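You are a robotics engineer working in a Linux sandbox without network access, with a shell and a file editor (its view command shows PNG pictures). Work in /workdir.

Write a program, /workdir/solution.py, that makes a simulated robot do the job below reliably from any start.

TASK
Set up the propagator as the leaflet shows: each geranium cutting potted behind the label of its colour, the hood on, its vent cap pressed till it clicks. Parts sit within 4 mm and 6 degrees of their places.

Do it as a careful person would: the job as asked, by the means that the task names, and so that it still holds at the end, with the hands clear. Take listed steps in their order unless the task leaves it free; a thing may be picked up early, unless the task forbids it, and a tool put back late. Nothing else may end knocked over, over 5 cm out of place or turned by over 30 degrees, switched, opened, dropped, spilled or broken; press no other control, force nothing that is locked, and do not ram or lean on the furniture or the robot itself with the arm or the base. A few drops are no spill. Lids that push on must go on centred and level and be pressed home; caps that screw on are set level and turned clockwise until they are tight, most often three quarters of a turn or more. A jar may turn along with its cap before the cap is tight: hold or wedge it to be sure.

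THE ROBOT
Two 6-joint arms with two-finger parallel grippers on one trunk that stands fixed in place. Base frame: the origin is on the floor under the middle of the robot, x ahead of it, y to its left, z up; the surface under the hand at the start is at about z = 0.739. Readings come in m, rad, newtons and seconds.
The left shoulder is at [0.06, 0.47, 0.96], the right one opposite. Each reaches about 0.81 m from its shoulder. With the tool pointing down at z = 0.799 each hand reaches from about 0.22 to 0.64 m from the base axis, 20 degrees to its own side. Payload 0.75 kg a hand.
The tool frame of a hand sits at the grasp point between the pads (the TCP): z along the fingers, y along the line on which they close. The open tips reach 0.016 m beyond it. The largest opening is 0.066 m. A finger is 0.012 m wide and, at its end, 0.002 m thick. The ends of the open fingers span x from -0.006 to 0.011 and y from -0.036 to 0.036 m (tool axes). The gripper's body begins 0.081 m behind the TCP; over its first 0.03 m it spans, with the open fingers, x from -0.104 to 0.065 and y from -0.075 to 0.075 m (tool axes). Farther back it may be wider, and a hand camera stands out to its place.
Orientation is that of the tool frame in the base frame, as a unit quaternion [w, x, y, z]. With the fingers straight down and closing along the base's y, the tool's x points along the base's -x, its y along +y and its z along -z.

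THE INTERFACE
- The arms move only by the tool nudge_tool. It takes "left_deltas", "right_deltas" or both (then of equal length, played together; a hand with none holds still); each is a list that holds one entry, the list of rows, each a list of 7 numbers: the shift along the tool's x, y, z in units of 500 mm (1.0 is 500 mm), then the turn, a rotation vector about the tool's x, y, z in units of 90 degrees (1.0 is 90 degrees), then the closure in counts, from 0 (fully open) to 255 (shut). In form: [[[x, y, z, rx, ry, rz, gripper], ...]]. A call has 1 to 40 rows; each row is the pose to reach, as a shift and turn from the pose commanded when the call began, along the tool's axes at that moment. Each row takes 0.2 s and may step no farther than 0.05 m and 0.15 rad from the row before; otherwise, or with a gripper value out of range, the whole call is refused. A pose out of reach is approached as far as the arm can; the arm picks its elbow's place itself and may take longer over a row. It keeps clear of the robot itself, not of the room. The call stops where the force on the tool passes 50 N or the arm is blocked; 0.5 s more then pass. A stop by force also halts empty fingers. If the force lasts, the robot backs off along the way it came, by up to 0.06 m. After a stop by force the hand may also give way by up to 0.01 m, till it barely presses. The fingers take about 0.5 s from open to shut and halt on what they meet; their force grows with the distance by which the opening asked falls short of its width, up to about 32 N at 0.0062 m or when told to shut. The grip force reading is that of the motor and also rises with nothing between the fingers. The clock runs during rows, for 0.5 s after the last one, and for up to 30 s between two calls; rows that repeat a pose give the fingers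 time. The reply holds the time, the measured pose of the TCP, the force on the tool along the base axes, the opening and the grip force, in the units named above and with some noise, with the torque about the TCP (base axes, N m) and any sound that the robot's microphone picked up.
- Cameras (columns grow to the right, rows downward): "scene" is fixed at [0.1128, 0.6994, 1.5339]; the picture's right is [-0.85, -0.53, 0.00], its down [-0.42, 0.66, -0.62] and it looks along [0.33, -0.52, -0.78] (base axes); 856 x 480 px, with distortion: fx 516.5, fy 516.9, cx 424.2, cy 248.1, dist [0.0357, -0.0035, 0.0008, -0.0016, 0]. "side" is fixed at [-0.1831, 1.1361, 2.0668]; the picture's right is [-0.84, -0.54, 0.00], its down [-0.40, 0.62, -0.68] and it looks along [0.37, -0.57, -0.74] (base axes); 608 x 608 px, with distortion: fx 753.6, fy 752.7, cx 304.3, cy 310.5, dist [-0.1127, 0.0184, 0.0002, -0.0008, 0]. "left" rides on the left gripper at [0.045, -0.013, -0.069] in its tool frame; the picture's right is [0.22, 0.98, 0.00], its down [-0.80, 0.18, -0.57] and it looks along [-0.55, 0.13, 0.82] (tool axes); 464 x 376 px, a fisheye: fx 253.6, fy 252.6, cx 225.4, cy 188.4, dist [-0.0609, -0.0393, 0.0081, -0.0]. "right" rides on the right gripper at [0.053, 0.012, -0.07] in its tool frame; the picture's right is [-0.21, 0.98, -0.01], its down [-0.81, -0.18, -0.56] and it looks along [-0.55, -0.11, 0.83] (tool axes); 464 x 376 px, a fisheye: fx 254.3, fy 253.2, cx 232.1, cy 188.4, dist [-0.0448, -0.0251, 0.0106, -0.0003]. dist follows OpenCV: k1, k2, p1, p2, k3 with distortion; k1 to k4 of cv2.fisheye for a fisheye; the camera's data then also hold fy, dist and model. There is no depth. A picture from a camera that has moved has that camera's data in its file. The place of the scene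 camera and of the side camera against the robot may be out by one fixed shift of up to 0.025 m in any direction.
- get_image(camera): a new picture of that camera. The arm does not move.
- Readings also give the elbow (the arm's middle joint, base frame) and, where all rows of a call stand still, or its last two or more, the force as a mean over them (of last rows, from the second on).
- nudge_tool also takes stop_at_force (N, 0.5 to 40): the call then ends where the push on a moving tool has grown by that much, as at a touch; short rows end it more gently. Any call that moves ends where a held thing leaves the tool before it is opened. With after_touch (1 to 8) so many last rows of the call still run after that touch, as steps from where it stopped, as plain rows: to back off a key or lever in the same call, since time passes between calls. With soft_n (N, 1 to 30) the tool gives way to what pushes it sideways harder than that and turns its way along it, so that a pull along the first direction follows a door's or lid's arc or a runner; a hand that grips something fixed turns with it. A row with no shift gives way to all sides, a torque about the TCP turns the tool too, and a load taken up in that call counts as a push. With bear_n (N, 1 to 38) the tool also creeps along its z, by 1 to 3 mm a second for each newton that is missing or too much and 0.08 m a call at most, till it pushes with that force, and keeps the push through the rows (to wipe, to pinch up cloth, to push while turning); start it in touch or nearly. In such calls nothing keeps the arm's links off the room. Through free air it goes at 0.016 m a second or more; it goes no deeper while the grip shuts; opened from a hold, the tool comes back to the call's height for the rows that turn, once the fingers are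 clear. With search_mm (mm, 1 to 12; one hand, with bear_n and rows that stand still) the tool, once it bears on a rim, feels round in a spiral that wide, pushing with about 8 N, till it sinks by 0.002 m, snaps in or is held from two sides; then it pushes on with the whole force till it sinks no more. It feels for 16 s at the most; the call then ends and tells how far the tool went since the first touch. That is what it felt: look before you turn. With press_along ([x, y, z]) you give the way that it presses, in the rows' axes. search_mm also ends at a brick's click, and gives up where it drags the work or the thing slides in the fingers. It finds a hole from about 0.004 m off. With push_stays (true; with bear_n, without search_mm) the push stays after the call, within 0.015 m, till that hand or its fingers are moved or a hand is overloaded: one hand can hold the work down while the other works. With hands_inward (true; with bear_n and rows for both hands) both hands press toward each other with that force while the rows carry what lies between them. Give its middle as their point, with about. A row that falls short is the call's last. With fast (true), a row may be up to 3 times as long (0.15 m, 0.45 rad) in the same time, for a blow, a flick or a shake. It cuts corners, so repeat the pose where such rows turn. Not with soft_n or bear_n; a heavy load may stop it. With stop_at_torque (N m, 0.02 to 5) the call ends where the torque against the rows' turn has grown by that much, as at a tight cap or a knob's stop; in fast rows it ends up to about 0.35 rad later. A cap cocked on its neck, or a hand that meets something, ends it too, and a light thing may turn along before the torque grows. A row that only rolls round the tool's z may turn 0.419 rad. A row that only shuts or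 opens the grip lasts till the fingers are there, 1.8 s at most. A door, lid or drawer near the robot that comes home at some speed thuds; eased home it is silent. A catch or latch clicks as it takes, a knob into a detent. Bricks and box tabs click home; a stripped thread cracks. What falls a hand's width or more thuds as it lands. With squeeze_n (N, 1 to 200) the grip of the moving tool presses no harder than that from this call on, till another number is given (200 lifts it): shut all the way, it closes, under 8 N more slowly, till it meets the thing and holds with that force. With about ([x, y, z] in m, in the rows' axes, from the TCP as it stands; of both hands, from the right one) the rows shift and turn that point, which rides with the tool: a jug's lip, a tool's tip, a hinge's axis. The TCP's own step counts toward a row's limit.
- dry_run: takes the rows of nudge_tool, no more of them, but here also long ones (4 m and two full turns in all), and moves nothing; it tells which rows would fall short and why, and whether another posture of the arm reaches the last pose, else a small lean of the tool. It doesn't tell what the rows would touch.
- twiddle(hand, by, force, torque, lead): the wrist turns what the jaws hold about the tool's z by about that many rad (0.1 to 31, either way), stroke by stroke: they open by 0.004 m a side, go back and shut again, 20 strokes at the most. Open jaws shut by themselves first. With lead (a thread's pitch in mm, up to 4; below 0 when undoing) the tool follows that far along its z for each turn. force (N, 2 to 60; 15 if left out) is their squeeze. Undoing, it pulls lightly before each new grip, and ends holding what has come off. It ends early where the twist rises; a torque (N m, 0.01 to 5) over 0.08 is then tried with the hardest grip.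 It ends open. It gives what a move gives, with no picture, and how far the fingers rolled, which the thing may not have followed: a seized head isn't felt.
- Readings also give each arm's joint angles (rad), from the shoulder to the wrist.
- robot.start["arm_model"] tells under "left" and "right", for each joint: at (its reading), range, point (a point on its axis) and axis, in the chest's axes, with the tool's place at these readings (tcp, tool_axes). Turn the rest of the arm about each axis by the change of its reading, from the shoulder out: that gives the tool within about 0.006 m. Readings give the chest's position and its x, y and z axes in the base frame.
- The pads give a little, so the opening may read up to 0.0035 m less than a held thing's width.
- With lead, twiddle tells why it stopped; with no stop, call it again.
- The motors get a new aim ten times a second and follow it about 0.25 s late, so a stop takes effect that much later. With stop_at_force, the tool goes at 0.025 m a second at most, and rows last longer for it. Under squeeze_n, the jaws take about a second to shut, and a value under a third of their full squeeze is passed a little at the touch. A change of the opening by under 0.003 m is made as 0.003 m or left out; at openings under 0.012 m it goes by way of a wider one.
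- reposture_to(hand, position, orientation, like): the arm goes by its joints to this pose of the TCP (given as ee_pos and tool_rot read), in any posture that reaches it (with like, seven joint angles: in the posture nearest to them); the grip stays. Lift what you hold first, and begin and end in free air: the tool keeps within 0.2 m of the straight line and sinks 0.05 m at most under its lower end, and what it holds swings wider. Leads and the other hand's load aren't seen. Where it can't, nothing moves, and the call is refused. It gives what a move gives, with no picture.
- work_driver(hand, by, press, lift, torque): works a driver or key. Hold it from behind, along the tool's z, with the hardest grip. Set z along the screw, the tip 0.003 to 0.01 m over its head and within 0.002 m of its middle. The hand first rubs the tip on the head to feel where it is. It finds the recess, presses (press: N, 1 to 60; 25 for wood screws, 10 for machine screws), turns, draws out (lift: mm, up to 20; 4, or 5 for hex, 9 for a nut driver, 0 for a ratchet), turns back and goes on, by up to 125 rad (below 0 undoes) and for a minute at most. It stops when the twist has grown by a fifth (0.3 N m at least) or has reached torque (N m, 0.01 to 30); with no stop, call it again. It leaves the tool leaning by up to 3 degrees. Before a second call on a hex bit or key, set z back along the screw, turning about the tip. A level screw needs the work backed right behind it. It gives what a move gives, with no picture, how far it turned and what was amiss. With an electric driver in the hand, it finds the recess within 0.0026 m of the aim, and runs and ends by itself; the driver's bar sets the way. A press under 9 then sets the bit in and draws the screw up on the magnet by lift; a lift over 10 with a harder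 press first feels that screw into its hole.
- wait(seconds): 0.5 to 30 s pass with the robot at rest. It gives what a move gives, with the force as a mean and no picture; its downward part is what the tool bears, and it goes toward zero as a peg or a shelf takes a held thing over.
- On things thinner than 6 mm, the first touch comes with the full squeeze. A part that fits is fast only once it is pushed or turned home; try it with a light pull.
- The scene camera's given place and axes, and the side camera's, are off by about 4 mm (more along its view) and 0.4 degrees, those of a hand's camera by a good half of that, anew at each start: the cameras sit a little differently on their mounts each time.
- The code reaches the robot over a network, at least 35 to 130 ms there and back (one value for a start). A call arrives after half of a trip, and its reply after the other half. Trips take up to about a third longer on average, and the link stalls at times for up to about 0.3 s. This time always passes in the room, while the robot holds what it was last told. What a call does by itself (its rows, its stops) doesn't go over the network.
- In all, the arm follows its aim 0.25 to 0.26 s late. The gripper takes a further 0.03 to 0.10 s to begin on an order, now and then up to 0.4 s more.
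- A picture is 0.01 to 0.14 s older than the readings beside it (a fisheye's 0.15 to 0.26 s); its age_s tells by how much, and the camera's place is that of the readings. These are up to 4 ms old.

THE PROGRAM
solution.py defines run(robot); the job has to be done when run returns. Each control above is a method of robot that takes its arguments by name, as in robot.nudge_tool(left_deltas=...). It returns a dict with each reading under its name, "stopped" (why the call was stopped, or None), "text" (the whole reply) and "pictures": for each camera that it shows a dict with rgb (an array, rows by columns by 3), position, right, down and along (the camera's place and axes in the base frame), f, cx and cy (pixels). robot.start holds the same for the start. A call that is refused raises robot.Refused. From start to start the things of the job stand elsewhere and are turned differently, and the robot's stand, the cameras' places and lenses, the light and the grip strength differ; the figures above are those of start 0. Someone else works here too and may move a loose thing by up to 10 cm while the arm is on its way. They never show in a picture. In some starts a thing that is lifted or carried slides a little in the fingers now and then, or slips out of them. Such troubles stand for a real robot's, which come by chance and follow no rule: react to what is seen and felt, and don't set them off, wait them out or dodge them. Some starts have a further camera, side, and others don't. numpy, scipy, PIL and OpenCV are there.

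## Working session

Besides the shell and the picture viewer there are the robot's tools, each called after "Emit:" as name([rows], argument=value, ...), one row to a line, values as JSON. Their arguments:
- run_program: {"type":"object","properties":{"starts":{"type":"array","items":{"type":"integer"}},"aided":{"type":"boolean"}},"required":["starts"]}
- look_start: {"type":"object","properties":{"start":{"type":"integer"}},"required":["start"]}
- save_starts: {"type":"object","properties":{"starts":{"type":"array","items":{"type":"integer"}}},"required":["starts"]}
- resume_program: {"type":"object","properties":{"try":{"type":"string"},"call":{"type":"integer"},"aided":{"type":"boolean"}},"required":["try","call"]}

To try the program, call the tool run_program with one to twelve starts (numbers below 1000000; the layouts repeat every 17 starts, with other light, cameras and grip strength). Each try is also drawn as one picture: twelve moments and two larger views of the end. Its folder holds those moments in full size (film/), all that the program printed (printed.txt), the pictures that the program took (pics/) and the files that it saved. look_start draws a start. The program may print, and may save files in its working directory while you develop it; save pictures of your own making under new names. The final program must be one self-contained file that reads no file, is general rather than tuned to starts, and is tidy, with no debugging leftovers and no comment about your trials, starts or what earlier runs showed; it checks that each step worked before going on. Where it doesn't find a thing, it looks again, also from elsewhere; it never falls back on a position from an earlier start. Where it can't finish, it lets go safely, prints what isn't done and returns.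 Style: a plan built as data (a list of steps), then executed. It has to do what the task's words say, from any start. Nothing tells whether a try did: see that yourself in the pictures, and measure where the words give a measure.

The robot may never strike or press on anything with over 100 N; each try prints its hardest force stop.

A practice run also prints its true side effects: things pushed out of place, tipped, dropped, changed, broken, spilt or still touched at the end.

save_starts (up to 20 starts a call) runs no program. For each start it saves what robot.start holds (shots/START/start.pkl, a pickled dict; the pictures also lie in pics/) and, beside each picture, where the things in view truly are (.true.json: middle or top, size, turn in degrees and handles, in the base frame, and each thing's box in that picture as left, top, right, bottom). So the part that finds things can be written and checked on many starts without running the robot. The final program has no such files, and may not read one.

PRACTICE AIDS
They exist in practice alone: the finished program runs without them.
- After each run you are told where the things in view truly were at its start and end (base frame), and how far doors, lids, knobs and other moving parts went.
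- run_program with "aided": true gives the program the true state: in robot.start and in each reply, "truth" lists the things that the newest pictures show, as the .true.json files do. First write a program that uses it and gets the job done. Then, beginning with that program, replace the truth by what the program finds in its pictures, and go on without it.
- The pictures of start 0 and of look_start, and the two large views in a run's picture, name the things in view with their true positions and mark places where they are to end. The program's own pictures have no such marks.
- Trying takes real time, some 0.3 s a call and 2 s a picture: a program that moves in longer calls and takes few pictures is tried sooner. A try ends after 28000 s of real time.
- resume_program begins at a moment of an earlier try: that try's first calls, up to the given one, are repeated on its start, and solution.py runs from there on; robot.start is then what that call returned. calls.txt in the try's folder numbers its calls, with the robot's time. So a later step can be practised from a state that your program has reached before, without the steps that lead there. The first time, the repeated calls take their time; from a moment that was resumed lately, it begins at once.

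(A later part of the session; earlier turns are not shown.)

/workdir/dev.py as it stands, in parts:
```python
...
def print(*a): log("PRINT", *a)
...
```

```bash
cd /workdir && cat src/70_handling.py src/75_worker.py src/80_plan.py
```

```text
# ---------------------------------------------------------------- choosing how to hold and carry a part

PITCHES = np.array([0, 7, -7, 14, -14, 21, -21, 28, -28, 34, 40, 45, 50, 55, 60, 65, 70]) * DEG
TURNING_PITCHES = np.array([90, -90, 45, -45, 35, -35, 55, -55, 70, -70, 110, -110, 130, -130, 20, -20, 180]) * DEG
PAD_DEPTH = 4 * MM
DETOUR = 10.0
ROOM_BEHIND = 0.03  # how much nearer to the leaflet a part may be slid


@dataclass
class Seat:
    """Where a part is to go: on which parent, and at what pose on it in a kit of the nominal size."""
    parent: object
    local: np.ndarray

    def pose(self, world):
        scale = world.size if isinstance(self.parent, Part) else 1
        return self.parent.pose @ pose(self.local[:3, 3] * scale, self.local[:3, :3])

    def height_of(self, part):
        """How far the highest point of a part's foot is above the seat."""
        return moved(inverse(self.pose(part.world)) @ part.pose, part.foot())[:, 2].max()


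@dataclass
class Hold:
    cost: float
    arm: Arm = None
    grip: Grip = None
    tool: np.ndarray = None  # in the part's frame
    seat: Seat = None


def awkwardness(arm, tool, gap, obstacles):
    """The cost of a tool pose: tilt, nearness to the joints' limits and to other things. Infinite if it can't be had."""
    leeway = min(arm.leeway(tool), arm.leeway(raised(tool, 0.06)))
    if leeway < 0.02:
        return math.inf
    parts = hand_parts(tool, gap)
    room = clearance(parts, obstacles)
    body, *fingers = ((lowest([part]) - arm.world.table.pose[2, 3]) / MM for part in parts)
    room = min(room, body)
    if room < 1.5 or min(fingers) < -8:
        return math.inf
    tilt = math.pi - lean(tool)
    stretch = max(0.0, np.linalg.norm(moved(tool, -Z * HAND) - arm.shoulder[:3, 3]) - 0.5)
    return ((tilt / 0.4) ** 2 + (stretch / 0.035) ** 2 + (max(0.0, 0.25 - leeway) / 0.12) ** 2 + (6 / room) ** 2
            + 0.04 * arm.joints_for(tool)[5] ** 2)


def choose_hold(world, part, start, seat, bound=math.inf, foreseen=()):
    """The easiest way to take a part at a pose and let it go at a seat, if there is one that costs less than a bound."""
    to_come = [(other.shape, other_seat.pose(world) @ inverse(other.pose) @ other.model) for other, other_seat in foreseen]
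    around_start, around_goal = (world.obstacles(part, each, *dict(foreseen)) + to_come for each in (part.parent, seat.parent))
    goal = raised(seat.pose(world), part.kind.release * MM * isinstance(seat.parent, Part))
    pitches = PITCHES if is_upright(start) and is_upright(goal) else TURNING_PITCHES
    best = Hold(bound)
    for grip, pitch, arm in itertools.product(part.kind.grips, pitches, world.arms.values()):
        if grip.drawback + 2 * (pitch / 0.4) ** 2 * (pitches is PITCHES) >= best.cost:
            continue
        plain = hand_pose(np.array(grip.point) * MM * world.size, grip.yaw * DEG, pitch) @ pose(Z * PAD_DEPTH)
        tools = [each @ plain for each in part.turns()]
        leaving = grip.drawback + min(awkwardness(arm, goal @ tool, grip.parting * MM, around_goal) for tool in tools)
        for tool in tools if leaving < best.cost else ():
            strain = max(0.0, arm.overhang(start @ tool) - part.kind.overhang) / 0.003
            cost = leaving + strain + awkwardness(arm, start @ tool, grip.opening * MM, around_start)
            if cost < best.cost:
                best = Hold(cost, arm, grip, tool, seat)
    return best


def stopovers(world, part):
    """A few free places on the table where a part can be put down to be taken anew."""
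    shoulders = np.array([arm.shoulder[:2, 3] for arm in world.arms.values()])
    spots = np.indices(np.array(MAP_CELLS) // 5).reshape(2, -1).T * 5 * CELL + MAP_CORNER
    reaches = np.linalg.norm(spots[:, None] - shoulders, axis=2)
    rests = [turn(Z * heading(part.pose)) @ part.rest()] * (part.kind is not LABEL)
    if not is_upright(part.pose) and part.kind.tumbles:
        rests += [turn(Z * yaw * DEG) @ part.rest(part.kind.tumbles[0]) for yaw in range(0, 360, 60)]
    obstacles = world.obstacles(part)

    def is_free(seat, room):
        model = in_mm(seat.pose(world))
        overhang = (moved(model, part.shape.corners)[:, :2] @ world.tabletop[:, :2].T + world.tabletop[:, 2]).max()
        return overhang < -0.015 * (part.kind is not HOOD) and clearance([(part.shape, model)], obstacles, room) >= room

    for rest, remoteness, room in itertools.product(rests, (reaches.max(1), *abs(reaches.T - 0.4)), (25, 60)):
        seats = (Seat(world.table, pose([*spot, rest[2, 3] * world.size], rest[:3, :3])) for spot in spots[remoteness.argsort()])
        yield from itertools.islice((seat for seat in seats if is_free(seat, room)), 1)


def choose_route(world, part, seat, detour=DETOUR, foreseen=()):
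    """The hold with which a part starts for its seat: directly, or toward a stopover if that is worth the detour."""
    best = choose_hold(world, part, part.pose, seat, foreseen=foreseen)
    bound = best.cost - detour
    for stop in stopovers(world, part) if best.cost > DETOUR + 3 else ():
        first = choose_hold(world, part, part.pose, stop, bound)
        if first.arm:
            second = choose_hold(world, part, stop.pose(world), seat, bound - first.cost, foreseen)
            if second.arm:
                best, bound = first, first.cost + second.cost
    return best


def choose_slide(world, arm):
    """Tool poses that slide the held part over the table until it can be lifted, or as near to that as there is room."""
    part, tool, obstacles = arm.held, arm.tool.pose, world.obstacles()
    middle, model, base = part.middle, part.model, world.parts["base"]

    def shift(cell):
        return pose(middle + np.r_[cell[:2], 0] * 0.012, rotation(Z * cell[2] * 3 * DEG)) @ pose(-middle)

    def room(cell):
        """All round, toward the leaflet, and toward the base, whose lip would catch a rising rim."""
        load = [(part.shape, shift(cell) @ model)]
        return np.array([clearance(load + hand_parts(shift(cell) @ tool, arm.gap), obstacles, 7),
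                         -moved(shift(cell) @ model, part.shape.corners)[:, 0].max(),
                         clearance(load, [(base.shape, base.model)], 18)])

    here = (0, 0, 0)
    needed = room(here) - [0, ROOM_BEHIND, 0]
    first = best = (arm.overhang(tool), [here])
    frontier, seen = [first], {here}
    while frontier and best[0] > part.kind.overhang:
        overhang, path = heapq.heappop(frontier)
        *can_pass, can_rise = room(path[-1]) >= needed
        if all(can_pass) and overhang < first[0] + 0.015:
            if can_rise:
                best = min(best, (overhang, path))
            for cell in set(itertools.product(*(range(each - 1, each + 2) for each in path[-1]))) - seen:
                seen.add(cell)
                if cell[1] <= 22 and abs(cell[2]) <= 6 and arm.leeway(shift(cell) @ tool) > 0:
                    heapq.heappush(frontier, (arm.overhang(shift(cell) @ tool), path + [cell]))
    return [shift(cell) @ tool for cell in best[1]]


# ---------------------------------------------------------------- taking and seating parts

CORNERS = np.array([(1, 1, 1), (-1, -1, 1), (1, -1, 1), (-1, 1, 1)])
BERTH = 2 * MM  # by which a label is kept off the rack's rail: a jolt to the rack would topple the others
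LABEL_LIFTS = (0, 0, 3, 3, -1.5, 5)  # mm, by attempt: the camera looks along a held label and hardly sees it slide
PRESSES = (8, 14, 20, 26, 32, 38)


class Worker:
    def __init__(self, world):
        self.world = world
        self.lookout = Lookout(world)
        self.hold = self.origin = None

    def take(self, part, hold):
        """Grip a part and lift it, unless it turns out to have moved."""
        world, arm = self.world, hold.arm
        aside = world.off_groove(part)
        berth = unit(aside) * BERTH * (np.linalg.norm(aside) > 6 * MM)

        def short_of_it(distance):
            tool = part.pose @ hold.tool
            sunk = world.table.pose[2, 3] - 2 * MM - lowest(hand_parts(tool, 0))
            return pose(berth + Z * max(0.0, sunk)) @ tool @ pose(-Z * distance * MM)

        def has_moved(doubt):
            before = part.middle
            self.lookout.check(world.picture(arm.side), part, doubt)
            return np.linalg.norm(part.middle - before) > (4 + 3 * doubt) * MM

        world.make_room(arm)
        arm.open_to(WIDEST)
        arm.travel(arm.facing(part.middle, short_of_it(0), 0.22))
        if has_moved(4):
            return
        arm.open_to(hold.grip.opening * MM)
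        arm.travel(short_of_it(60))
        if has_moved(1):
            return
        arm.follow([short_of_it(22)])
        if has_moved(1):
            return
        for distance in (9, 0):
            arm.follow([short_of_it(distance)], GENTLE)
        arm.shut(part.kind.squeeze)
        if not -5 < arm.gap / MM - hold.grip.width * world.size < 3 or arm.gap < 0.7 * MM:
            part.lose()
            raise Trouble(f"the fingers missed the {part.name}")
        shortfall = (inverse(arm.tool.pose) @ part.pose @ hold.tool)[:3, 3] * [1, 0, 1]
        self.hold, arm.held = hold, part
        for each in world.arms.values():
            each.clicked = False
        self.origin = Seat(world.table, inverse(world.table.pose) @ part.pose)
        part.put(arm.tool, pose(shortfall) @ inverse(hold.tool), np.zeros(6))
        slide = choose_slide(world, arm)
        if len(slide) > 1:
            self.origin.local = slide[-1] @ inverse(slide[0]) @ self.origin.local
            arm.follow(slide, GENTLE, touching=True)
        arm.follow([pose(3 * berth + Z * height) @ slide[-1] for height in (0.01, 0.04)], GENTLE)
        self.watch(3)

    def watch(self, doubt, target=None):
        """Look at the held part, and at what is to take it."""
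        arm = self.hold.arm
        picture = self.world.picture(arm.side)
        if target:
            self.lookout.check(picture, target.root(), doubt)
        if arm.held.kind is not CUTTING:
            arm.held.doubt(doubt / 2, doubt)
            self.world.track(picture, arm.held)

    def tool_for(self, goal):
        arm = self.hold.arm
        return goal @ inverse(arm.held.pose) @ arm.tool.pose

    def insert(self, facing, attempt):
        """Lower the held part into its seat along its way in. True if it went home."""
        world, arm, seat = self.world, self.hold.arm, self.hold.seat
        part, kind = arm.held, arm.held.kind
        axes = turn(Z * heading(inverse(part.pose) @ arm.tool.pose) * (kind.turns == ROUND))
        extent = np.r_[part.foot()[:, :2].max(0), 0]

        def goal(corner, height, along=0.0, across=0.0, cant_along=0.0, cant_across=0.0):
            cant = rotation(np.cross(Z, corner * (cant_along, cant_across, 0)) * DEG)
            place = corner * (along, across, height) * MM * world.size
            return seat.pose(world) @ facing @ axes @ pose(place + corner * extent, cant) @ pose(-corner * extent) @ axes.T

        def move(speed, *stages):
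            arm.follow([pose(trim) @ self.tool_for(goal(leading, *stage)) for stage in stages], speed, touching=True)

        def miss(stage):
            return moved((part.pose - goal(leading, *stage)) @ axes, leading * extent)

        way_in = [(height + LABEL_LIFTS[attempt] * (kind is LABEL), *rest) for height, *rest in kind.way_in]
        hover, *sweep = way_in
        corners = sorted(CORNERS, key=lambda corner: -arm.leeway(self.tool_for(goal(corner, *hover))))
        leading, trim = corners[attempt % 2], np.zeros(3)
        for gain in (0.7, 0.5, 0.4):
            move(GENTLE, (hover[0] + 14, *hover[1:]), hover)
            if kind.play < 1:
                self.watch(0.15, seat.parent)
            trim -= gain * miss(hover)
            if np.abs(miss(hover) @ (part.pose @ axes)[:3, :2]).max() < kind.play * MM:
                break
        deepest = trim[2] - kind.play * MM
        for stage in sweep:
            move(CREEP, stage)
            trim[2] = max(deepest, trim[2] - 0.7 * miss(stage)[2])
        level = way_in[-1][0]
        for height in np.linspace(level, kind.release, math.ceil((level - kind.release) / 10) + 1)[1:]:
            move(GENTLE, (height,))
            if seat.height_of(part) > (height * world.size + 4.5) * MM:
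                return False
        return True

    def is_over(self, seat):
        distance, angle = gap_between(self.hold.arm.held.pose, seat.pose(self.world))
        return distance < 0.05 and angle < 0.3

    def deliver(self):
        world, hold = self.world, self.hold
        arm, part, seat = hold.arm, hold.arm.held, hold.seat
        obstacles = world.obstacles(part, seat.parent)

        def drawbacks(facing):
            tool = self.tool_for(raised(seat.pose(world), part.kind.release * MM) @ facing)
            return awkwardness(arm, tool, hold.grip.parting * MM, obstacles), -arm.leeway(tool)

        def above(height):
            return self.tool_for(raised(seat.pose(world), height * MM) @ facing)

        facing = np.eye(4) if seat is self.origin else min(part.turns(), key=drawbacks)
        world.make_room(arm)
        if seat.parent is world.table:
            if not self.is_over(seat):
                arm.travel(above(25))
            self.watch(1)
            for height in (8, -1):
                arm.follow([above(height)], GENTLE, touching=height < 0)
        else:
            outlook = part.kind.way_in[0][0] + 30
            arm.travel(above(outlook))
            for attempt in range(6):
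                self.watch(3 if attempt else 2, seat.parent)
                if self.insert(facing, attempt):
                    break
                if part.kind is HOOD and attempt == 2:  # it works loose in the fingers, and can rest on the lip meanwhile
                    break
                arm.follow([raised(arm.tool.pose, 0.02), above(outlook)])
            else:
                raise Trouble(f"the {part.name} doesn't go into its place")
        part.lay(seat.parent, seat.pose(world) @ facing)
        self.hold = arm.held = None
        arm.let_go(hold.grip.parting * MM)
        part.doubt(3, 3)
        self.lookout.confirm(arm, [part])

    def is_seated(self, part, seat):
        if part.parent is not seat.parent or not part.root().parent:
            return False
        off = inverse(seat.pose(self.world)) @ part.pose
        return max(math.hypot(*off[:2, 3]), seat.height_of(part)) < 4 * MM and lean(off) < 6 * DEG

    def survey(self):
        self.lookout.first_survey()
        return True

    def seat(self, part, seat):
        if not self.hold and not self.is_seated(part, seat):
            hold = choose_route(self.world, part, seat)
            if not hold.arm:
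                part.lose()
                raise Trouble(f"no hand can get at the {part.name}")
            self.take(part, hold)
        if self.hold:
            self.deliver()
        return self.is_seated(part, seat)

    def stage(self, part, seat, foreseen):
        """Bring a part to a handier place if other parts, once seated, would stand in the way."""
        if not self.hold:
            hold = choose_route(self.world, part, seat, 0, foreseen)
            if not hold.arm or hold.seat is seat:
                return True
            self.take(part, hold)
        if not self.hold:
            return False
        self.deliver()
        return True

    def inspect(self, part):
        """Look once more at a part and all that rides on it. What isn't seen there is lost, for the next steps to mend."""
        arm = min(self.world.arms.values(), key=lambda each: np.linalg.norm(each.shoulder[:3, 3] - part.middle))
        self.world.make_room(arm)
        arm.travel(arm.view(part.middle, distance=0.25))
        for each in part.family():
            each.doubt(2, 1)
        with contextlib.suppress(Trouble):
            self.lookout.confirm(arm, part.family())
        return True

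    def press(self, part):
        """Press on the middle of a part with the shut fingertips, harder and harder until it clicks."""
        world = self.world

        def over(height, yaw, pitch):
            return hand_pose(moved(part.model, Z * part.shape.corners[:, 2].max()) + Z * height * MM, yaw, pitch)

        obstacles = world.obstacles(part)
        arm, *attitude = min(itertools.product(world.arms.values(), np.arange(0, 360, 15) * DEG, PITCHES),
                             key=lambda way: awkwardness(way[0], over(0, *way[1:]), 0, obstacles))
        world.make_room(arm)
        arm.open_to(WIDEST)
        arm.travel(over(40, *attitude))
        part.doubt(1, 2)
        self.lookout.check(world.picture(arm.side), part.root(), 1)
        arm.shut(32)
        for height in (15, 3):
            arm.follow([over(height, *attitude)], GENTLE)
        arm.press_down(PRESSES)
        arm.travel(over(60, *attitude))
        arm.open_to(WIDEST)
        part.doubt(3, 3)
        self.lookout.confirm(arm, [part])
        return any(each.clicked for each in world.arms.values())

    def put_back(self):
        self.hold.seat = self.origin
        self.deliver()

    def withdraw(self):
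        if self.hold:
            self.put_back()
        for arm in self.world.arms.values():
            arm.park()
        return True

    def recover(self):
        """Free the hands of what they no longer hold or couldn't lift, and look for what has gone astray."""
        if self.hold and self.hold.arm.gap / MM < max(0.7, self.hold.grip.width - 15):
            self.hold.arm.held.lose()
            self.hold.arm.held = self.hold = None
        if self.hold and self.is_over(self.origin):
            self.put_back()
        for arm in self.world.arms.values():
            if not arm.held:
                arm.open_to(WIDEST)
        self.lookout.find_again()


# ---------------------------------------------------------------- the job

ATTEMPTS = 8


@dataclass
class Step:
    action: str  # a method of Worker, which tells whether the step is seen to be done
    arguments: tuple = ()

    def parts(self):
        return [each.parent if isinstance(each, Seat) else each for each in self.arguments[:2]]

    def __str__(self):
        return " ".join([self.action, *(part.name for part in self.parts()[:1])])


def make_plan(world):
    """The leaflet's steps. The labels that stand freest on the rack, and could topple, come first."""
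    parts, row = world.parts, list(zip(LEAFLET_ORDER, PLACES))

    def on(part, parent, *place):
        return parts[part], Seat(parts[parent], pose(np.array(place) * MM))

    grid = on("grid", "base", 0, 0, 28)
    pots = [on(f"{colour} pot", "grid", x, POT_ROW, -20) for colour, x in row[::-1]]
    cuttings = [on(f"{colour} cutting", f"{colour} pot", 0, 0, 4.5) for colour, _ in row]
    labels = [on(f"{colour} label", "grid", x, LABEL_ROW, -20) for colour, x in row[::-1]]
    labels.sort(key=lambda job: -np.linalg.norm(world.off_groove(job[0])))
    hood, cap = on("hood", "base", 0, 0, 40), on("cap", "hood", VENT, 0, 93)
    return [
        *(Step("seat", job) for job in (grid, *pots)),
        Step("stage", (*hood, cuttings)),
        *(Step("seat", job) for job in (*cuttings, *labels)),
        Step("stage", (*on("cap", "base", VENT, 0, 133), [hood])),
        Step("inspect", (parts["grid"],)),
        *(Step("seat", job) for job in (grid, *pots, *cuttings, *labels, hood)),
        Step("inspect", (parts["hood"],)),
        *(Step("seat", job) for job in (hood, cap)),
        Step("press", (parts["cap"],)),
    ]


def carry_out(worker, step):
    """Work at a step until it is seen to be done. False if that doesn't come about."""
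    def is_ready():
        return all(part.root().parent for part in step.parts())

    troubled = False
    for _ in range(ATTEMPTS):
        try:
            if troubled or not is_ready():
                worker.recover()
            troubled = False
            if is_ready() and getattr(worker, step.action)(*step.arguments):
                return True
        except (Trouble, worker.world.robot.Refused) as trouble:
            print(f"{step}: {trouble}")
            troubled = True
    return False


def run(robot):
    worker = Worker(World(robot))
    carry_out(worker, Step("survey"))
    plan = make_plan(worker.world)
    left_over = list(itertools.dropwhile(lambda step: carry_out(worker, step), plan))
    carry_out(worker, Step("withdraw"))
    print("Not done: " + ", ".join(dict.fromkeys(map(str, left_over))) if left_over else "The propagator is set up.")
```

```bash
cd /workdir && cat src/*.py > solution.py && python -c "import solution" && python -m pyflakes solution.py 2>&1 | head; python - <<'E'
print([ (n, n%17) for n in range(101,135)])
E
cat dev.py | head -120; cat ex8.py; cat sm.py
```

```text
python3.13: No module named pyflakes
[(101, 16), (102, 0), (103, 1), (104, 2), (105, 3), (106, 4), (107, 5), (108, 6), (109, 7), (110, 8), (111, 9), (112, 10), (113, 11), (114, 12), (115, 13), (116, 14), (117, 15), (118, 16), (119, 0), (120, 1), (121, 2), (122, 3), (123, 4), (124, 5), (125, 6), (126, 7), (127, 8), (128, 9), (129, 10), (130, 11), (131, 12), (132, 13), (133, 14), (134, 15)]

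# ================= development harness (not part of the final program)
import pickle, time, os, traceback
np.set_printoptions(precision=1, suppress=True, linewidth=220)
_LOG = open("log.txt", "w", buffering=1)
class Rec:
    def __init__(s, robot):
        s.r, s.start, s.Refused, s.n, s.pics, s.t, s.truth, s.calls = robot, robot.start, robot.Refused, 0, 0, 0.0, robot.start.get("truth"), []
    def __getattr__(s, name):
        def call(**kw):
            s.n += 1
            r = getattr(s.r, name)(**kw)
            s.t = r.get("t", s.t)
            if name == "get_image": s.pics += 1; s.truth = (r.get("truth") or []) + [t for t in s.truth or [] if "clay" in t["name"] and not any(np.linalg.norm(np.subtract(u["centre"], t["centre"])) < .03 for u in r.get("truth") or []) or t["name"] not in [u["name"] for u in r.get("truth") or []]]
            else:
                x = [l for l in r.get("text", "").split("\n") if l and not l.startswith(("left_", "right_", "chest", "t:", "truth", "stops so far", "left joints", "right joints"))]
                if x: log("   TEXT", name, " | ".join(x)[:400])
            s.calls.append((name, kw, {k: v for k, v in r.items() if k != "pictures"}))
            return r
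        return call
REC = None
_print = print
def log(*a): _print("%3d %5.1f" % (REC.n, REC.t), *a, file=_LOG)
def six(T): return np.r_[T[:3, 3] / MM, rotation_vector(T) / DEG]
def wdiff(a, b): return np.r_[(a[:3, 3] - b[:3, 3]) / MM, rotation_vector(a[:3, :3] @ b[:3, :3].T) / DEG]
def true_of(part, m=None):
    w = part.name.split()
    c = [t for t in REC.truth or [] if t["name"].endswith(w[-1]) and (len(w) == 1 or w[1] == "pot" or t["name"].startswith(w[0]))]
    return min(c, key=lambda t: np.linalg.norm(t["centre"] - (part.middle if m is None else m))) if c else None
def terr(part):
    t = true_of(part) if isinstance(part, Part) and part.parent else None
    if not t: return ""
    return "err%s yaw%.0f tilt %.0f/%s" % ((part.middle - t["centre"]) / MM, 0 if part.kind.turns == ROUND else wrapped(heading(part.pose) / DEG - t["yaw"], 180), lean(part.pose) / DEG, t.get("tilt"))
def snapshot(w):
    return dict(mean=w.belief.mean.copy(), cov=w.belief.cov.copy(),
                parts={k: (None if p.parent is None else "table" if p.parent is w.table else getattr(p.parent, "name", None) or [s for s, a in w.arms.items() if a.tool is p.parent][0], p.local.copy()) for k, p in w.parts.items()},
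                arms={s: dict(held=a.held and a.held.name, **{k: np.copy(v) if isinstance(v, np.ndarray) else v for k, v in vars(a).items() if isinstance(v, (np.ndarray, float, int, bool))}) for s, a in w.arms.items()})
def restore(w, s):
    k = len(w.belief.mean) - len(s["mean"]); w.belief.mean, w.belief.cov = np.pad(s["mean"], (0, k)), np.pad(np.array(s["cov"], float), (0, k))
    for k, (par, local) in s["parts"].items():
        w.parts[k].parent = None if par is None else w.table if par == "table" else w.arms[par].tool if par in w.arms else w.parts[par]; w.parts[k].local = local
    for side, d in s["arms"].items():
        vars(w.arms[side]).update(d); w.arms[side].held = d["held"] and w.parts[d["held"]]
SNAPS = {}
def wrap(cls, name):
    def deco(f):
        old = getattr(cls, name)
        setattr(cls, name, lambda self, *a, **k: f(old, self, *a, **k))
    return deco
@wrap(World, "picture")
def _(old, w, camera):
    p = old(w, camera); s = snapshot(w); s["cov"] = s["cov"].astype(np.float32); SNAPS[REC.pics] = [camera, s, None]; return p
@wrap(World, "fit")
def _(old, w, picture, things, *a):
    t = time.process_time(); LAST[:] = [None]; sup = old(w, picture, things, *a); s = snapshot(w); del s["cov"]
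    if REC.pics in SNAPS: SNAPS[REC.pics][2] = s
    if not QUIET: log("look#%d" % REC.pics, picture.name[0], things[0].name if things else "", "n%d" % len(LAST[0] or ()), sup and "%.2f" % sup, *["%s:%.1f" % (t.name, v) for t, v in (LAST[0] or {}).items() if v < 0.5 and len(LAST[0]) > 1], terr(things[0]) if things else "")
    return sup
LAST = [None]
@wrap(Fit, "refine")
def _(old, f, *a):
    old(f, *a)
    if LAST[0] is None: LAST[0] = dict(f.support)
    return f
@wrap(Arm, "follow")
def _(old, a, path, *args, **k):
    try: return old(a, path, *args, **k)
    finally: log("  move", a.side[0], (moved(path[-1], FINGERTIP) - a.world.table.pose[:3, 3]) / MM, "miss", wdiff(a.tool.pose, path[-1]), "F", a.force)
@wrap(Arm, "shut")
def _(old, a, *args, **k):
    old(a, *args, **k); log("  shut gap %.1f" % (a.gap / MM))
@wrap(Survey, "search")
def _(old, s, part, rests, *a):
    found = old(s, part, rests, *a); SCORES.extend(found); return found
SCORES, QUIET = [], []
@wrap(Lookout, "adopt")
def _(old, k, pictures, part, place):
    QUIET.append(1); sup = old(k, pictures, part, place); QUIET.pop()
    ADOPT.setdefault(part.name, []).append("%.2f+%.2f" % (([sc for sc, T in SCORES if T is place] + [9])[0], sup)); return sup
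ADOPT = {}
@wrap(Lookout, "find")
def _(old, k, pictures, parts, *a, **kw):
    ADOPT.clear(); SCORES.clear(); old(k, pictures, parts, *a, **kw)
    for p in parts: x = ADOPT.get(p.name, [""]); log("FIND", p.name, x[-1] if p.parent else "NONE", terr(p), "of", *x[:-1 if p.parent else 9])
@wrap(Lookout, "colour_score")
def _(old, k, pictures, part):
    x = old(k, pictures, part); log("COLOUR", part.name, "%.2f" % x); return x
@wrap(Lookout, "shows")
def _(old, k, picture, part):
    LAST[:] = [None]; x = old(k, picture, part); log("SHOWS", part.name, x, "%.2f" % LAST[0].get(part, -1)); return x
@wrap(Worker, "insert")
def _(old, k, *a):
    ok = old(k, *a); p = k.hold.arm.held; log("INSERT", p.name, ok, six(inverse(k.hold.seat.pose(k.world)) @ p.pose)[:3]); return ok
@wrap(Worker, "is_seated")
def _(old, k, p, seat):
    ok = old(k, p, seat)
    if p.parent is seat.parent and p.root().parent: log("SEAT", p.name, ok, six(inverse(seat.pose(k.world)) @ p.pose)[:3], "%.0f" % (lean(p.pose) / DEG), terr(p))
    return ok
@wrap(Arm, "press_down")
def _(old, a, f):
    PRESS[:] = [a.tool.pose]; old(a, f); PRESS.clear()
PRESS, GRIPPED = [], {}
@wrap(Thing, "put")
def _(old, p, parent, *a):
    if isinstance(p, Part) and p.parent and any(parent is x.tool for x in p.world.arms.values()):
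        t = true_of(p); GRIPPED[p.name] = (p.middle - t["centre"]) if t else 0
    old(p, parent, *a)
@wrap(Worker, "watch")
def _(old, k, *a):
    p = k.hold.arm.held; m = p.middle
    try: old(k, *a)
    finally:
        t = true_of(p, m)
        if t:
            d = (t["centre"] - m + GRIPPED.get(p.name, 0)) / MM
            if np.linalg.norm(d) > 3.5: log("SLIDE", p.name, d.round().astype(int), "tilt", t.get("tilt"), "left", p.parent and round(np.linalg.norm(t["centre"] - p.middle + GRIPPED.get(p.name, 0)) / MM))
@wrap(Arm, "send")
def _(old, a, *args, **k):
    x = old(a, *args, **k)
    if PRESS: log("BEAR", k.get("bear_n"), wdiff(a.tool.pose, PRESS[0])[:3], a.force)
def run(robot): dev_run(robot, _run)
import sys,re,glob
for d in sorted(sum((glob.glob(f'/workdir/runs/{a}*') for a in sys.argv[1:]),[])):
    o=[]
    for l in open(d+'/log.txt'):
        w=re.sub(r' +',' ',l.strip()).replace('[ ','[').split(' ',2)
        if len(w)<3: continue
        n,_,t=w
        if t.startswith('FIND'):
            m=re.search(r' (-?\d\.\d\d)\+(\d\.\d\d)',t); e=re.search(r'err\[(.*?)\]',t); e=max(abs(float(x)) for x in e.group(1).split()) if e else 0
            if 'NONE' in t or e>14 or float(m[1])+float(m[2])<.9 or int(n)>40: o.append(f'{n}:{re.split(" err| of",t)[0]} e{e:.0f}')
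        elif t.startswith('INSERT') and 'False' in t: o.append(f'{n}:ins-'+''.join(x[:2] for x in t[7:t.index('False')].split()))
        elif t.startswith('SEAT') and 'False' in t: o.append(f'{n}:{t[:t.index("err")-1] if "err" in t else t}')
        elif t.startswith('ROUTE') and 'array' in t: o.append(f'{n}:relay-'+''.join(x[:2] for x in re.split(r' \d',t[6:])[0].split()))
        elif t.startswith('SLIDE') and max(map(int,re.findall(r'\d+',t)[:3]))>8: o.append(f'{n}:'+t)
        elif t.startswith(('PRINT','TEXT')) : o.append(f'{n}:'+t.split(' ',1)[1].replace('nudge_tool ','').replace('is not where it was','GONE')[:70])
        elif 'Error' in l: o.append(l.strip()[:150])
    p=[]
    for x in o:
        if not p or x!=p[-1]: p.append(x)
    p=re.sub(r'\d+:seat [a-z ]+: the ([a-z ]+) GONE \| (\d+):FIND [a-z ]+ 0.[6-9].\+[01]\.[089]. e[0-9]\b',r'\2:moved \1',' | '.join(p)); p=re.sub(r'(\d+:(ins-\w+))( \| \d+:\2)+',lambda m:m[1]+'x%d'%(m[0].count('|')+1),p).split(' | ')
    print('##',d.split('/')[-1],' | '.join(p[:12]+p[12:][-1:]))
```

Emit:
run_program(starts=[101,102,106,108,109,111,113,114])

```text
start 101: the program ran to its end; ended at 833 s after 486 calls; force stops 0; side effects: none; picture: runs/031_start101/film.png
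truly, at the start (base frame, m): propagator base middle [0.465, 0.279, 0.758], turned -87.0 degrees; pot grid middle [0.329, 0.276, 0.739], turned -91.0 degrees; clay pot middle [0.259, 0.513, 0.761], turned -116.0 degrees; red geranium cutting middle [0.447, 0.05, 0.785], turned -64.0 degrees; red plant label middle [0.587, 0.574, 0.771], turned -73.0 degrees; clay pot middle [0.306, 0.613, 0.761], turned -84.0 degrees; white geranium cutting middle [0.492, -0.059, 0.785], turned 46.0 degrees; white plant label middle [0.607, 0.665, 0.771], turned 96.0 degrees; clay pot middle [0.425, 0.513, 0.761], turned -88.0 degrees; pink geranium cutting middle [0.367, 0.084, 0.785], turned -124.0 degrees; pink plant label middle [0.58, 0.627, 0.771], turned -84.0 degrees; clay pot middle [0.451, 0.592, 0.761], turned -101.0 degrees; purple geranium cutting middle [0.332, -0.05, 0.785], turned -113.0 degrees; purple plant label middle [0.588, 0.525, 0.771], turned -99.0 degrees; clear hood middle [0.607, 0.292, 0.792], turned -86.0 degrees; vent cap middle [0.597, 0.077, 0.744], turned -53.0 degrees
truly, at the end (base frame, m): propagator base middle [0.467, 0.278, 0.758], turned -87.0 degrees; pot grid middle [0.467, 0.278, 0.767], turned -87.0 degrees; clay pot middle [0.482, 0.245, 0.769], turned 170.0 degrees; red geranium cutting middle [0.472, 0.376, 0.797], turned -64.0 degrees; red plant label middle [0.426, 0.376, 0.774], turned -87.0 degrees; clay pot middle [0.484, 0.178, 0.769], turned 161.0 degrees; white geranium cutting middle [0.478, 0.311, 0.797], turned 170.0 degrees; white plant label middle [0.43, 0.309, 0.774], turned -87.0 degrees; clay pot middle [0.478, 0.311, 0.769], turned 168.0 degrees; pink geranium cutting middle [0.482, 0.247, 0.797], turned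 -119.0 degrees; pink plant label middle [0.433, 0.242, 0.774], turned 93.0 degrees; clay pot middle [0.474, 0.379, 0.769], turned -68.0 degrees; purple geranium cutting middle [0.485, 0.179, 0.797], turned 4.0 degrees; purple plant label middle [0.435, 0.175, 0.774], turned 93.0 degrees; clear hood middle [0.466, 0.279, 0.831], turned -87.0 degrees; vent cap middle [0.47, 0.19, 0.875], turned -20.0 degrees
The propagator is set up.

start 102: the program ran to its end; ended at 971 s after 537 calls; force stops 0; side effects: none; picture: runs/031_start102/film.png
truly, at the start (base frame, m): propagator base middle [0.521, 0.179, 0.761], turned -89.0 degrees; pot grid middle [0.385, 0.17, 0.743], turned -91.0 degrees; clay pot middle [0.334, 0.381, 0.764], turned -134.0 degrees; red geranium cutting middle [0.476, -0.03, 0.787], turned -19.0 degrees; red plant label middle [0.62, 0.561, 0.774], turned 104.0 degrees; clay pot middle [0.301, 0.502, 0.764], turned 80.0 degrees; white geranium cutting middle [0.393, -0.042, 0.787], turned -107.0 degrees; white plant label middle [0.614, 0.422, 0.774], turned 94.0 degrees; clay pot middle [0.456, 0.371, 0.764], turned -86.0 degrees; pink geranium cutting middle [0.405, -0.129, 0.787], turned -169.0 degrees; pink plant label middle [0.594, 0.471, 0.774], turned 94.0 degrees; clay pot middle [0.46, 0.485, 0.764], turned 160.0 degrees; purple geranium cutting middle [0.467, -0.141, 0.787], turned -83.0 degrees; purple plant label middle [0.592, 0.518, 0.774], turned 99.0 degrees; clear hood middle [0.677, 0.097, 0.794], turned -92.0 degrees; vent cap middle [0.609, -0.155, 0.748], turned -110.0 degrees
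truly, at the end (base frame, m): propagator base middle [0.515, 0.174, 0.761], turned -90.0 degrees; pot grid middle [0.516, 0.174, 0.77], turned -90.0 degrees; clay pot middle [0.527, 0.078, 0.771], turned -82.0 degrees; red geranium cutting middle [0.527, 0.268, 0.798], turned -18.0 degrees; red plant label middle [0.481, 0.271, 0.776], turned -90.0 degrees; clay pot middle [0.527, 0.271, 0.771], turned -51.0 degrees; white geranium cutting middle [0.527, 0.209, 0.798], turned -123.0 degrees; white plant label middle [0.481, 0.206, 0.776], turned -90.0 degrees; clay pot middle [0.527, 0.206, 0.771], turned -88.0 degrees; pink geranium cutting middle [0.527, 0.144, 0.798], turned -93.0 degrees; pink plant label middle [0.48, 0.142, 0.776], turned 90.0 degrees; clay pot middle [0.527, 0.142, 0.771], turned 130.0 degrees; purple geranium cutting middle [0.528, 0.078, 0.798], turned -102.0 degrees; purple plant label middle [0.48, 0.078, 0.776], turned 90.0 degrees; clear hood middle [0.515, 0.175, 0.832], turned -90.0 degrees; vent cap middle [0.515, 0.09, 0.874], turned -66.0 degrees
The propagator is set up.

start 106: the program ran to its end; ended at 855 s after 481 calls; force stops 0; side effects: none; picture: runs/031_start106/film.png
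truly, at the start (base frame, m): propagator base middle [0.498, 0.326, 0.77], turned -90.0 degrees; pot grid middle [0.343, 0.315, 0.751], turned -80.0 degrees; clay pot middle [0.319, 0.504, 0.773], turned -102.0 degrees; red geranium cutting middle [0.331, -0.015, 0.797], turned -77.0 degrees; red plant label middle [0.506, 0.606, 0.783], turned 116.0 degrees; clay pot middle [0.36, 0.658, 0.773], turned -126.0 degrees; white geranium cutting middle [0.311, 0.111, 0.797], turned -89.0 degrees; white plant label middle [0.476, 0.71, 0.783], turned -66.0 degrees; clay pot middle [0.389, 0.531, 0.773], turned -64.0 degrees; pink geranium cutting middle [0.501, -0.02, 0.797], turned -75.0 degrees; pink plant label middle [0.538, 0.594, 0.783], turned -59.0 degrees; clay pot middle [0.433, 0.599, 0.773], turned -79.0 degrees; purple geranium cutting middle [0.447, 0.103, 0.797], turned 85.0 degrees; purple plant label middle [0.511, 0.667, 0.783], turned 101.0 degrees; clear hood middle [0.643, 0.279, 0.804], turned -87.0 degrees; vent cap middle [0.623, 0.06, 0.756], turned -81.0 degrees
truly, at the end (base frame, m): propagator base middle [0.495, 0.328, 0.77], turned -91.0 degrees; pot grid middle [0.496, 0.328, 0.779], turned -91.0 degrees; clay pot middle [0.509, 0.429, 0.781], turned -74.0 degrees; red geranium cutting middle [0.505, 0.427, 0.809], turned -66.0 degrees; red plant label middle [0.46, 0.43, 0.786], turned 89.0 degrees; clay pot middle [0.507, 0.293, 0.781], turned 142.0 degrees; white geranium cutting middle [0.509, 0.363, 0.809], turned -107.0 degrees; white plant label middle [0.46, 0.362, 0.786], turned 89.0 degrees; clay pot middle [0.508, 0.361, 0.781], turned -126.0 degrees; pink geranium cutting middle [0.507, 0.293, 0.809], turned 18.0 degrees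; pink plant label middle [0.459, 0.294, 0.786], turned -91.0 degrees; clay pot middle [0.506, 0.226, 0.781], turned -139.0 degrees; purple geranium cutting middle [0.505, 0.228, 0.809], turned 55.0 degrees; purple plant label middle [0.457, 0.226, 0.786], turned -91.0 degrees; clear hood middle [0.494, 0.328, 0.844], turned -91.0 degrees; vent cap middle [0.493, 0.238, 0.889], turned -59.0 degrees
The propagator is set up.

start 108: the program ran to its end; ended at 344 s after 174 calls; force stops 0; side effects: none; picture: runs/031_start108/film.png
truly, at the start (base frame, m): propagator base middle [0.47, 0.285, 0.759], turned -75.0 degrees; pot grid middle [0.337, 0.275, 0.74], turned 102.0 degrees; clay pot middle [0.337, 0.467, 0.762], turned -82.0 degrees; red geranium cutting middle [0.473, 0.032, 0.786], turned -52.0 degrees; red plant label middle [0.551, 0.568, 0.772], turned 81.0 degrees; clay pot middle [0.302, 0.648, 0.762], turned -80.0 degrees; white geranium cutting middle [0.367, 0.056, 0.786], turned -60.0 degrees; white plant label middle [0.495, 0.483, 0.772], turned -113.0 degrees; clay pot middle [0.423, 0.485, 0.762], turned -82.0 degrees; pink geranium cutting middle [0.378, -0.063, 0.786], turned -99.0 degrees; pink plant label middle [0.535, 0.524, 0.772], turned -98.0 degrees; clay pot middle [0.409, 0.609, 0.762], turned -103.0 degrees; purple geranium cutting middle [0.43, -0.025, 0.786], turned 119.0 degrees; purple plant label middle [0.55, 0.623, 0.772], turned -106.0 degrees; clear hood middle [0.651, 0.223, 0.793], turned -75.0 degrees; vent cap middle [0.566, 0.036, 0.745], turned -113.0 degrees
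truly, at the end (base frame, m): propagator base middle [0.47, 0.285, 0.759], turned -75.0 degrees; pot grid middle [0.337, 0.274, 0.74], turned 102.0 degrees; clay pot middle [0.337, 0.467, 0.762], turned -82.0 degrees; red geranium cutting middle [0.473, 0.032, 0.786], turned -52.0 degrees; red plant label middle [0.551, 0.568, 0.772], turned 81.0 degrees; clay pot middle [0.302, 0.648, 0.762], turned -80.0 degrees; white geranium cutting middle [0.367, 0.056, 0.786], turned -60.0 degrees; white plant label middle [0.495, 0.483, 0.772], turned -113.0 degrees; clay pot middle [0.423, 0.485, 0.762], turned -82.0 degrees; pink geranium cutting middle [0.378, -0.063, 0.786], turned -99.0 degrees; pink plant label middle [0.535, 0.524, 0.772], turned -98.0 degrees; clay pot middle [0.409, 0.609, 0.762], turned -103.0 degrees; purple geranium cutting middle [0.43, -0.025, 0.786], turned 119.0 degrees; purple plant label middle [0.55, 0.623, 0.772], turned -106.0 degrees; clear hood middle [0.651, 0.223, 0.793], turned -75.0 degrees; wooden cover middle [0.39, 0.771, 0.75], turned -136.0 degrees
seat grid: the base is not where it was
seat grid: the base is not where it was
seat grid: the base is not where it was
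seat grid: the base is not where it was
seat grid: the base is not where it was
seat grid: the base is not where it was
seat grid: the base is not where it was
seat grid: the base is not where it was
Not done: seat grid, seat purple pot, seat pink pot, seat white pot, seat red pot, stage hood, seat red cutting, seat white cutting, seat pink cutting, seat purple cutting, seat red label, seat white label, seat pink label, seat purple label, stage cap, inspect grid, seat hood, inspect hood, seat cap, press cap

start 109: the program ran to its end; ended at 888 s after 492 calls; force stops 0; side effects: none; picture: runs/031_start109/film.png
truly, at the start (base frame, m): propagator base middle [0.525, 0.184, 0.766], turned -98.0 degrees; pot grid middle [0.37, 0.246, 0.748], turned -95.0 degrees; clay pot middle [0.394, 0.457, 0.769], turned -109.0 degrees; red geranium cutting middle [0.437, -0.033, 0.792], turned -91.0 degrees; red plant label middle [0.623, 0.457, 0.778], turned 99.0 degrees; clay pot middle [0.413, 0.548, 0.769], turned -86.0 degrees; white geranium cutting middle [0.317, -0.089, 0.792], turned -104.0 degrees; white plant label middle [0.652, 0.425, 0.778], turned 103.0 degrees; clay pot middle [0.475, 0.412, 0.769], turned -104.0 degrees; pink geranium cutting middle [0.335, 0.0, 0.792], turned 158.0 degrees; pink plant label middle [0.645, 0.566, 0.778], turned 103.0 degrees; clay pot middle [0.5, 0.526, 0.769], turned -83.0 degrees; purple geranium cutting middle [0.486, -0.103, 0.792], turned -68.0 degrees; purple plant label middle [0.623, 0.508, 0.778], turned 97.0 degrees; clear hood middle [0.676, 0.164, 0.799], turned -104.0 degrees; vent cap middle [0.519, -0.005, 0.752], turned -93.0 degrees
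truly, at the end (base frame, m): propagator base middle [0.524, 0.185, 0.766], turned -98.0 degrees; pot grid middle [0.524, 0.184, 0.774], turned -97.0 degrees; clay pot middle [0.54, 0.215, 0.776], turned 158.0 degrees; red geranium cutting middle [0.544, 0.28, 0.804], turned -94.0 degrees; red plant label middle [0.502, 0.286, 0.781], turned 83.0 degrees; clay pot middle [0.523, 0.086, 0.776], turned -91.0 degrees; white geranium cutting middle [0.541, 0.216, 0.804], turned -110.0 degrees; white plant label middle [0.493, 0.221, 0.781], turned 82.0 degrees; clay pot middle [0.531, 0.151, 0.776], turned 54.0 degrees; pink geranium cutting middle [0.533, 0.148, 0.804], turned 157.0 degrees; pink plant label middle [0.484, 0.157, 0.781], turned 83.0 degrees; clay pot middle [0.548, 0.28, 0.776], turned -149.0 degrees; purple geranium cutting middle [0.524, 0.088, 0.804], turned -12.0 degrees; purple plant label middle [0.476, 0.092, 0.781], turned 82.0 degrees; clear hood middle [0.526, 0.184, 0.837], turned -98.0 degrees; vent cap middle [0.514, 0.098, 0.88], turned -84.0 degrees
seat white pot: the white pot is not where it was
The propagator is set up.

start 111: the program ran to its end; ended at 963 s after 537 calls; force stops 0; side effects: none; picture: runs/031_start111/film.png
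truly, at the start (base frame, m): propagator base middle [0.507, 0.241, 0.755], turned 85.0 degrees; pot grid middle [0.345, 0.245, 0.736], turned -83.0 degrees; clay pot middle [0.319, 0.462, 0.757], turned -67.0 degrees; red geranium cutting middle [0.329, -0.041, 0.781], turned -112.0 degrees; red plant label middle [0.572, 0.559, 0.767], turned -100.0 degrees; clay pot middle [0.324, 0.543, 0.757], turned -119.0 degrees; white geranium cutting middle [0.517, -0.061, 0.781], turned -80.0 degrees; white plant label middle [0.584, 0.592, 0.767], turned 73.0 degrees; clay pot middle [0.41, 0.453, 0.757], turned -68.0 degrees; pink geranium cutting middle [0.373, 0.06, 0.781], turned -72.0 degrees; pink plant label middle [0.547, 0.467, 0.767], turned 67.0 degrees; clay pot middle [0.471, 0.561, 0.757], turned 5.0 degrees; purple geranium cutting middle [0.449, 0.035, 0.781], turned -86.0 degrees; purple plant label middle [0.579, 0.512, 0.767], turned -98.0 degrees; clear hood middle [0.666, 0.295, 0.788], turned -86.0 degrees; vent cap middle [0.576, -0.008, 0.741], turned -74.0 degrees
truly, at the end (base frame, m): propagator base middle [0.507, 0.24, 0.755], turned 85.0 degrees; pot grid middle [0.507, 0.24, 0.763], turned -95.0 degrees; clay pot middle [0.511, 0.14, 0.765], turned 171.0 degrees; red geranium cutting middle [0.528, 0.335, 0.793], turned 5.0 degrees; red plant label middle [0.48, 0.342, 0.77], turned -95.0 degrees; clay pot middle [0.516, 0.207, 0.765], turned 100.0 degrees; white geranium cutting middle [0.524, 0.271, 0.793], turned 96.0 degrees; white plant label middle [0.475, 0.276, 0.77], turned -95.0 degrees; clay pot middle [0.522, 0.272, 0.765], turned -135.0 degrees; pink geranium cutting middle [0.517, 0.207, 0.793], turned -114.0 degrees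; pink plant label middle [0.467, 0.21, 0.77], turned -95.0 degrees; clay pot middle [0.528, 0.338, 0.765], turned 26.0 degrees; purple geranium cutting middle [0.511, 0.138, 0.793], turned -96.0 degrees; purple plant label middle [0.462, 0.143, 0.77], turned -95.0 degrees; clear hood middle [0.506, 0.241, 0.827], turned -95.0 degrees; vent cap middle [0.498, 0.154, 0.871], turned -81.0 degrees
seat white pot: the white pot is not where it was
seat red pot: the red pot is not where it was
The propagator is set up.

start 113: the program ran to its end; ended at 868 s after 507 calls; force stops 0; side effects: none; picture: runs/031_start113/film.png
truly, at the start (base frame, m): propagator base middle [0.47, 0.264, 0.767], turned -93.0 degrees; pot grid middle [0.338, 0.278, 0.748], turned -93.0 degrees; clay pot middle [0.327, 0.462, 0.769], turned -95.0 degrees; red geranium cutting middle [0.345, 0.097, 0.792], turned -58.0 degrees; red plant label middle [0.536, 0.499, 0.778], turned 62.0 degrees; clay pot middle [0.379, 0.615, 0.769], turned -52.0 degrees; white geranium cutting middle [0.464, -0.004, 0.792], turned -7.0 degrees; white plant label middle [0.569, 0.632, 0.778], turned -110.0 degrees; clay pot middle [0.446, 0.476, 0.769], turned -101.0 degrees; pink geranium cutting middle [0.345, -0.073, 0.792], turned -54.0 degrees; pink plant label middle [0.536, 0.542, 0.778], turned -110.0 degrees; clay pot middle [0.437, 0.549, 0.769], turned -92.0 degrees; purple geranium cutting middle [0.494, 0.083, 0.792], turned -53.0 degrees; purple plant label middle [0.535, 0.585, 0.778], turned 74.0 degrees; clear hood middle [0.623, 0.299, 0.798], turned -89.0 degrees; vent cap middle [0.64, 0.121, 0.753], turned -86.0 degrees
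truly, at the end (base frame, m): propagator base middle [0.472, 0.261, 0.767], turned -92.0 degrees; pot grid middle [0.473, 0.261, 0.774], turned -93.0 degrees; clay pot middle [0.488, 0.355, 0.776], turned -50.0 degrees; red geranium cutting middle [0.486, 0.356, 0.803], turned -104.0 degrees; red plant label middle [0.443, 0.358, 0.781], turned 87.0 degrees; clay pot middle [0.482, 0.229, 0.776], turned -36.0 degrees; white geranium cutting middle [0.486, 0.291, 0.803], turned 117.0 degrees; white plant label middle [0.439, 0.295, 0.781], turned -93.0 degrees; clay pot middle [0.485, 0.292, 0.776], turned -147.0 degrees; pink geranium cutting middle [0.483, 0.228, 0.803], turned 98.0 degrees; pink plant label middle [0.437, 0.231, 0.781], turned 87.0 degrees; clay pot middle [0.48, 0.165, 0.776], turned -78.0 degrees; purple geranium cutting middle [0.481, 0.164, 0.803], turned -65.0 degrees; purple plant label middle [0.434, 0.168, 0.781], turned -93.0 degrees; clear hood middle [0.471, 0.262, 0.836], turned -92.0 degrees; vent cap middle [0.468, 0.178, 0.877], turned -104.0 degrees
seat hood: the left arm was stopped: stopped in row 7 (left hand): the held thing left the tool; the commanded pose is now the measured one
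The propagator is set up.

start 114: the program ran to its end; ended at 873 s after 502 calls; force stops 0; side effects: none; picture: runs/031_start114/film.png
truly, at the start (base frame, m): propagator base middle [0.462, 0.284, 0.769], turned -93.0 degrees; pot grid middle [0.33, 0.272, 0.75], turned -90.0 degrees; clay pot middle [0.314, 0.503, 0.771], turned -50.0 degrees; red geranium cutting middle [0.431, 0.078, 0.795], turned -110.0 degrees; red plant label middle [0.513, 0.591, 0.781], turned 104.0 degrees; clay pot middle [0.325, 0.628, 0.771], turned -125.0 degrees; white geranium cutting middle [0.375, -0.056, 0.795], turned -69.0 degrees; white plant label middle [0.518, 0.556, 0.781], turned -84.0 degrees; clay pot middle [0.428, 0.51, 0.771], turned -71.0 degrees; pink geranium cutting middle [0.326, 0.095, 0.795], turned -103.0 degrees; pink plant label middle [0.556, 0.508, 0.781], turned 89.0 degrees; clay pot middle [0.419, 0.651, 0.771], turned -97.0 degrees; purple geranium cutting middle [0.509, -0.006, 0.795], turned -64.0 degrees; purple plant label middle [0.517, 0.662, 0.781], turned -80.0 degrees; clear hood middle [0.636, 0.318, 0.802], turned -91.0 degrees; vent cap middle [0.642, 0.119, 0.755], turned -88.0 degrees
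truly, at the end (base frame, m): propagator base middle [0.464, 0.278, 0.769], turned -91.0 degrees; pot grid middle [0.465, 0.277, 0.777], turned -91.0 degrees; clay pot middle [0.476, 0.31, 0.779], turned -127.0 degrees; red geranium cutting middle [0.475, 0.377, 0.806], turned -121.0 degrees; red plant label middle [0.431, 0.377, 0.784], turned -92.0 degrees; clay pot middle [0.473, 0.18, 0.779], turned 161.0 degrees; white geranium cutting middle [0.477, 0.309, 0.806], turned 69.0 degrees; white plant label middle [0.429, 0.312, 0.784], turned -92.0 degrees; clay pot middle [0.478, 0.376, 0.779], turned -131.0 degrees; pink geranium cutting middle [0.477, 0.245, 0.806], turned -120.0 degrees; pink plant label middle [0.428, 0.246, 0.784], turned -91.0 degrees; clay pot middle [0.475, 0.245, 0.779], turned -81.0 degrees; purple geranium cutting middle [0.474, 0.182, 0.806], turned 23.0 degrees; purple plant label middle [0.427, 0.18, 0.784], turned -92.0 degrees; clear hood middle [0.462, 0.279, 0.84], turned -91.0 degrees; vent cap middle [0.46, 0.193, 0.883], turned -89.0 degrees
The propagator is set up.
```

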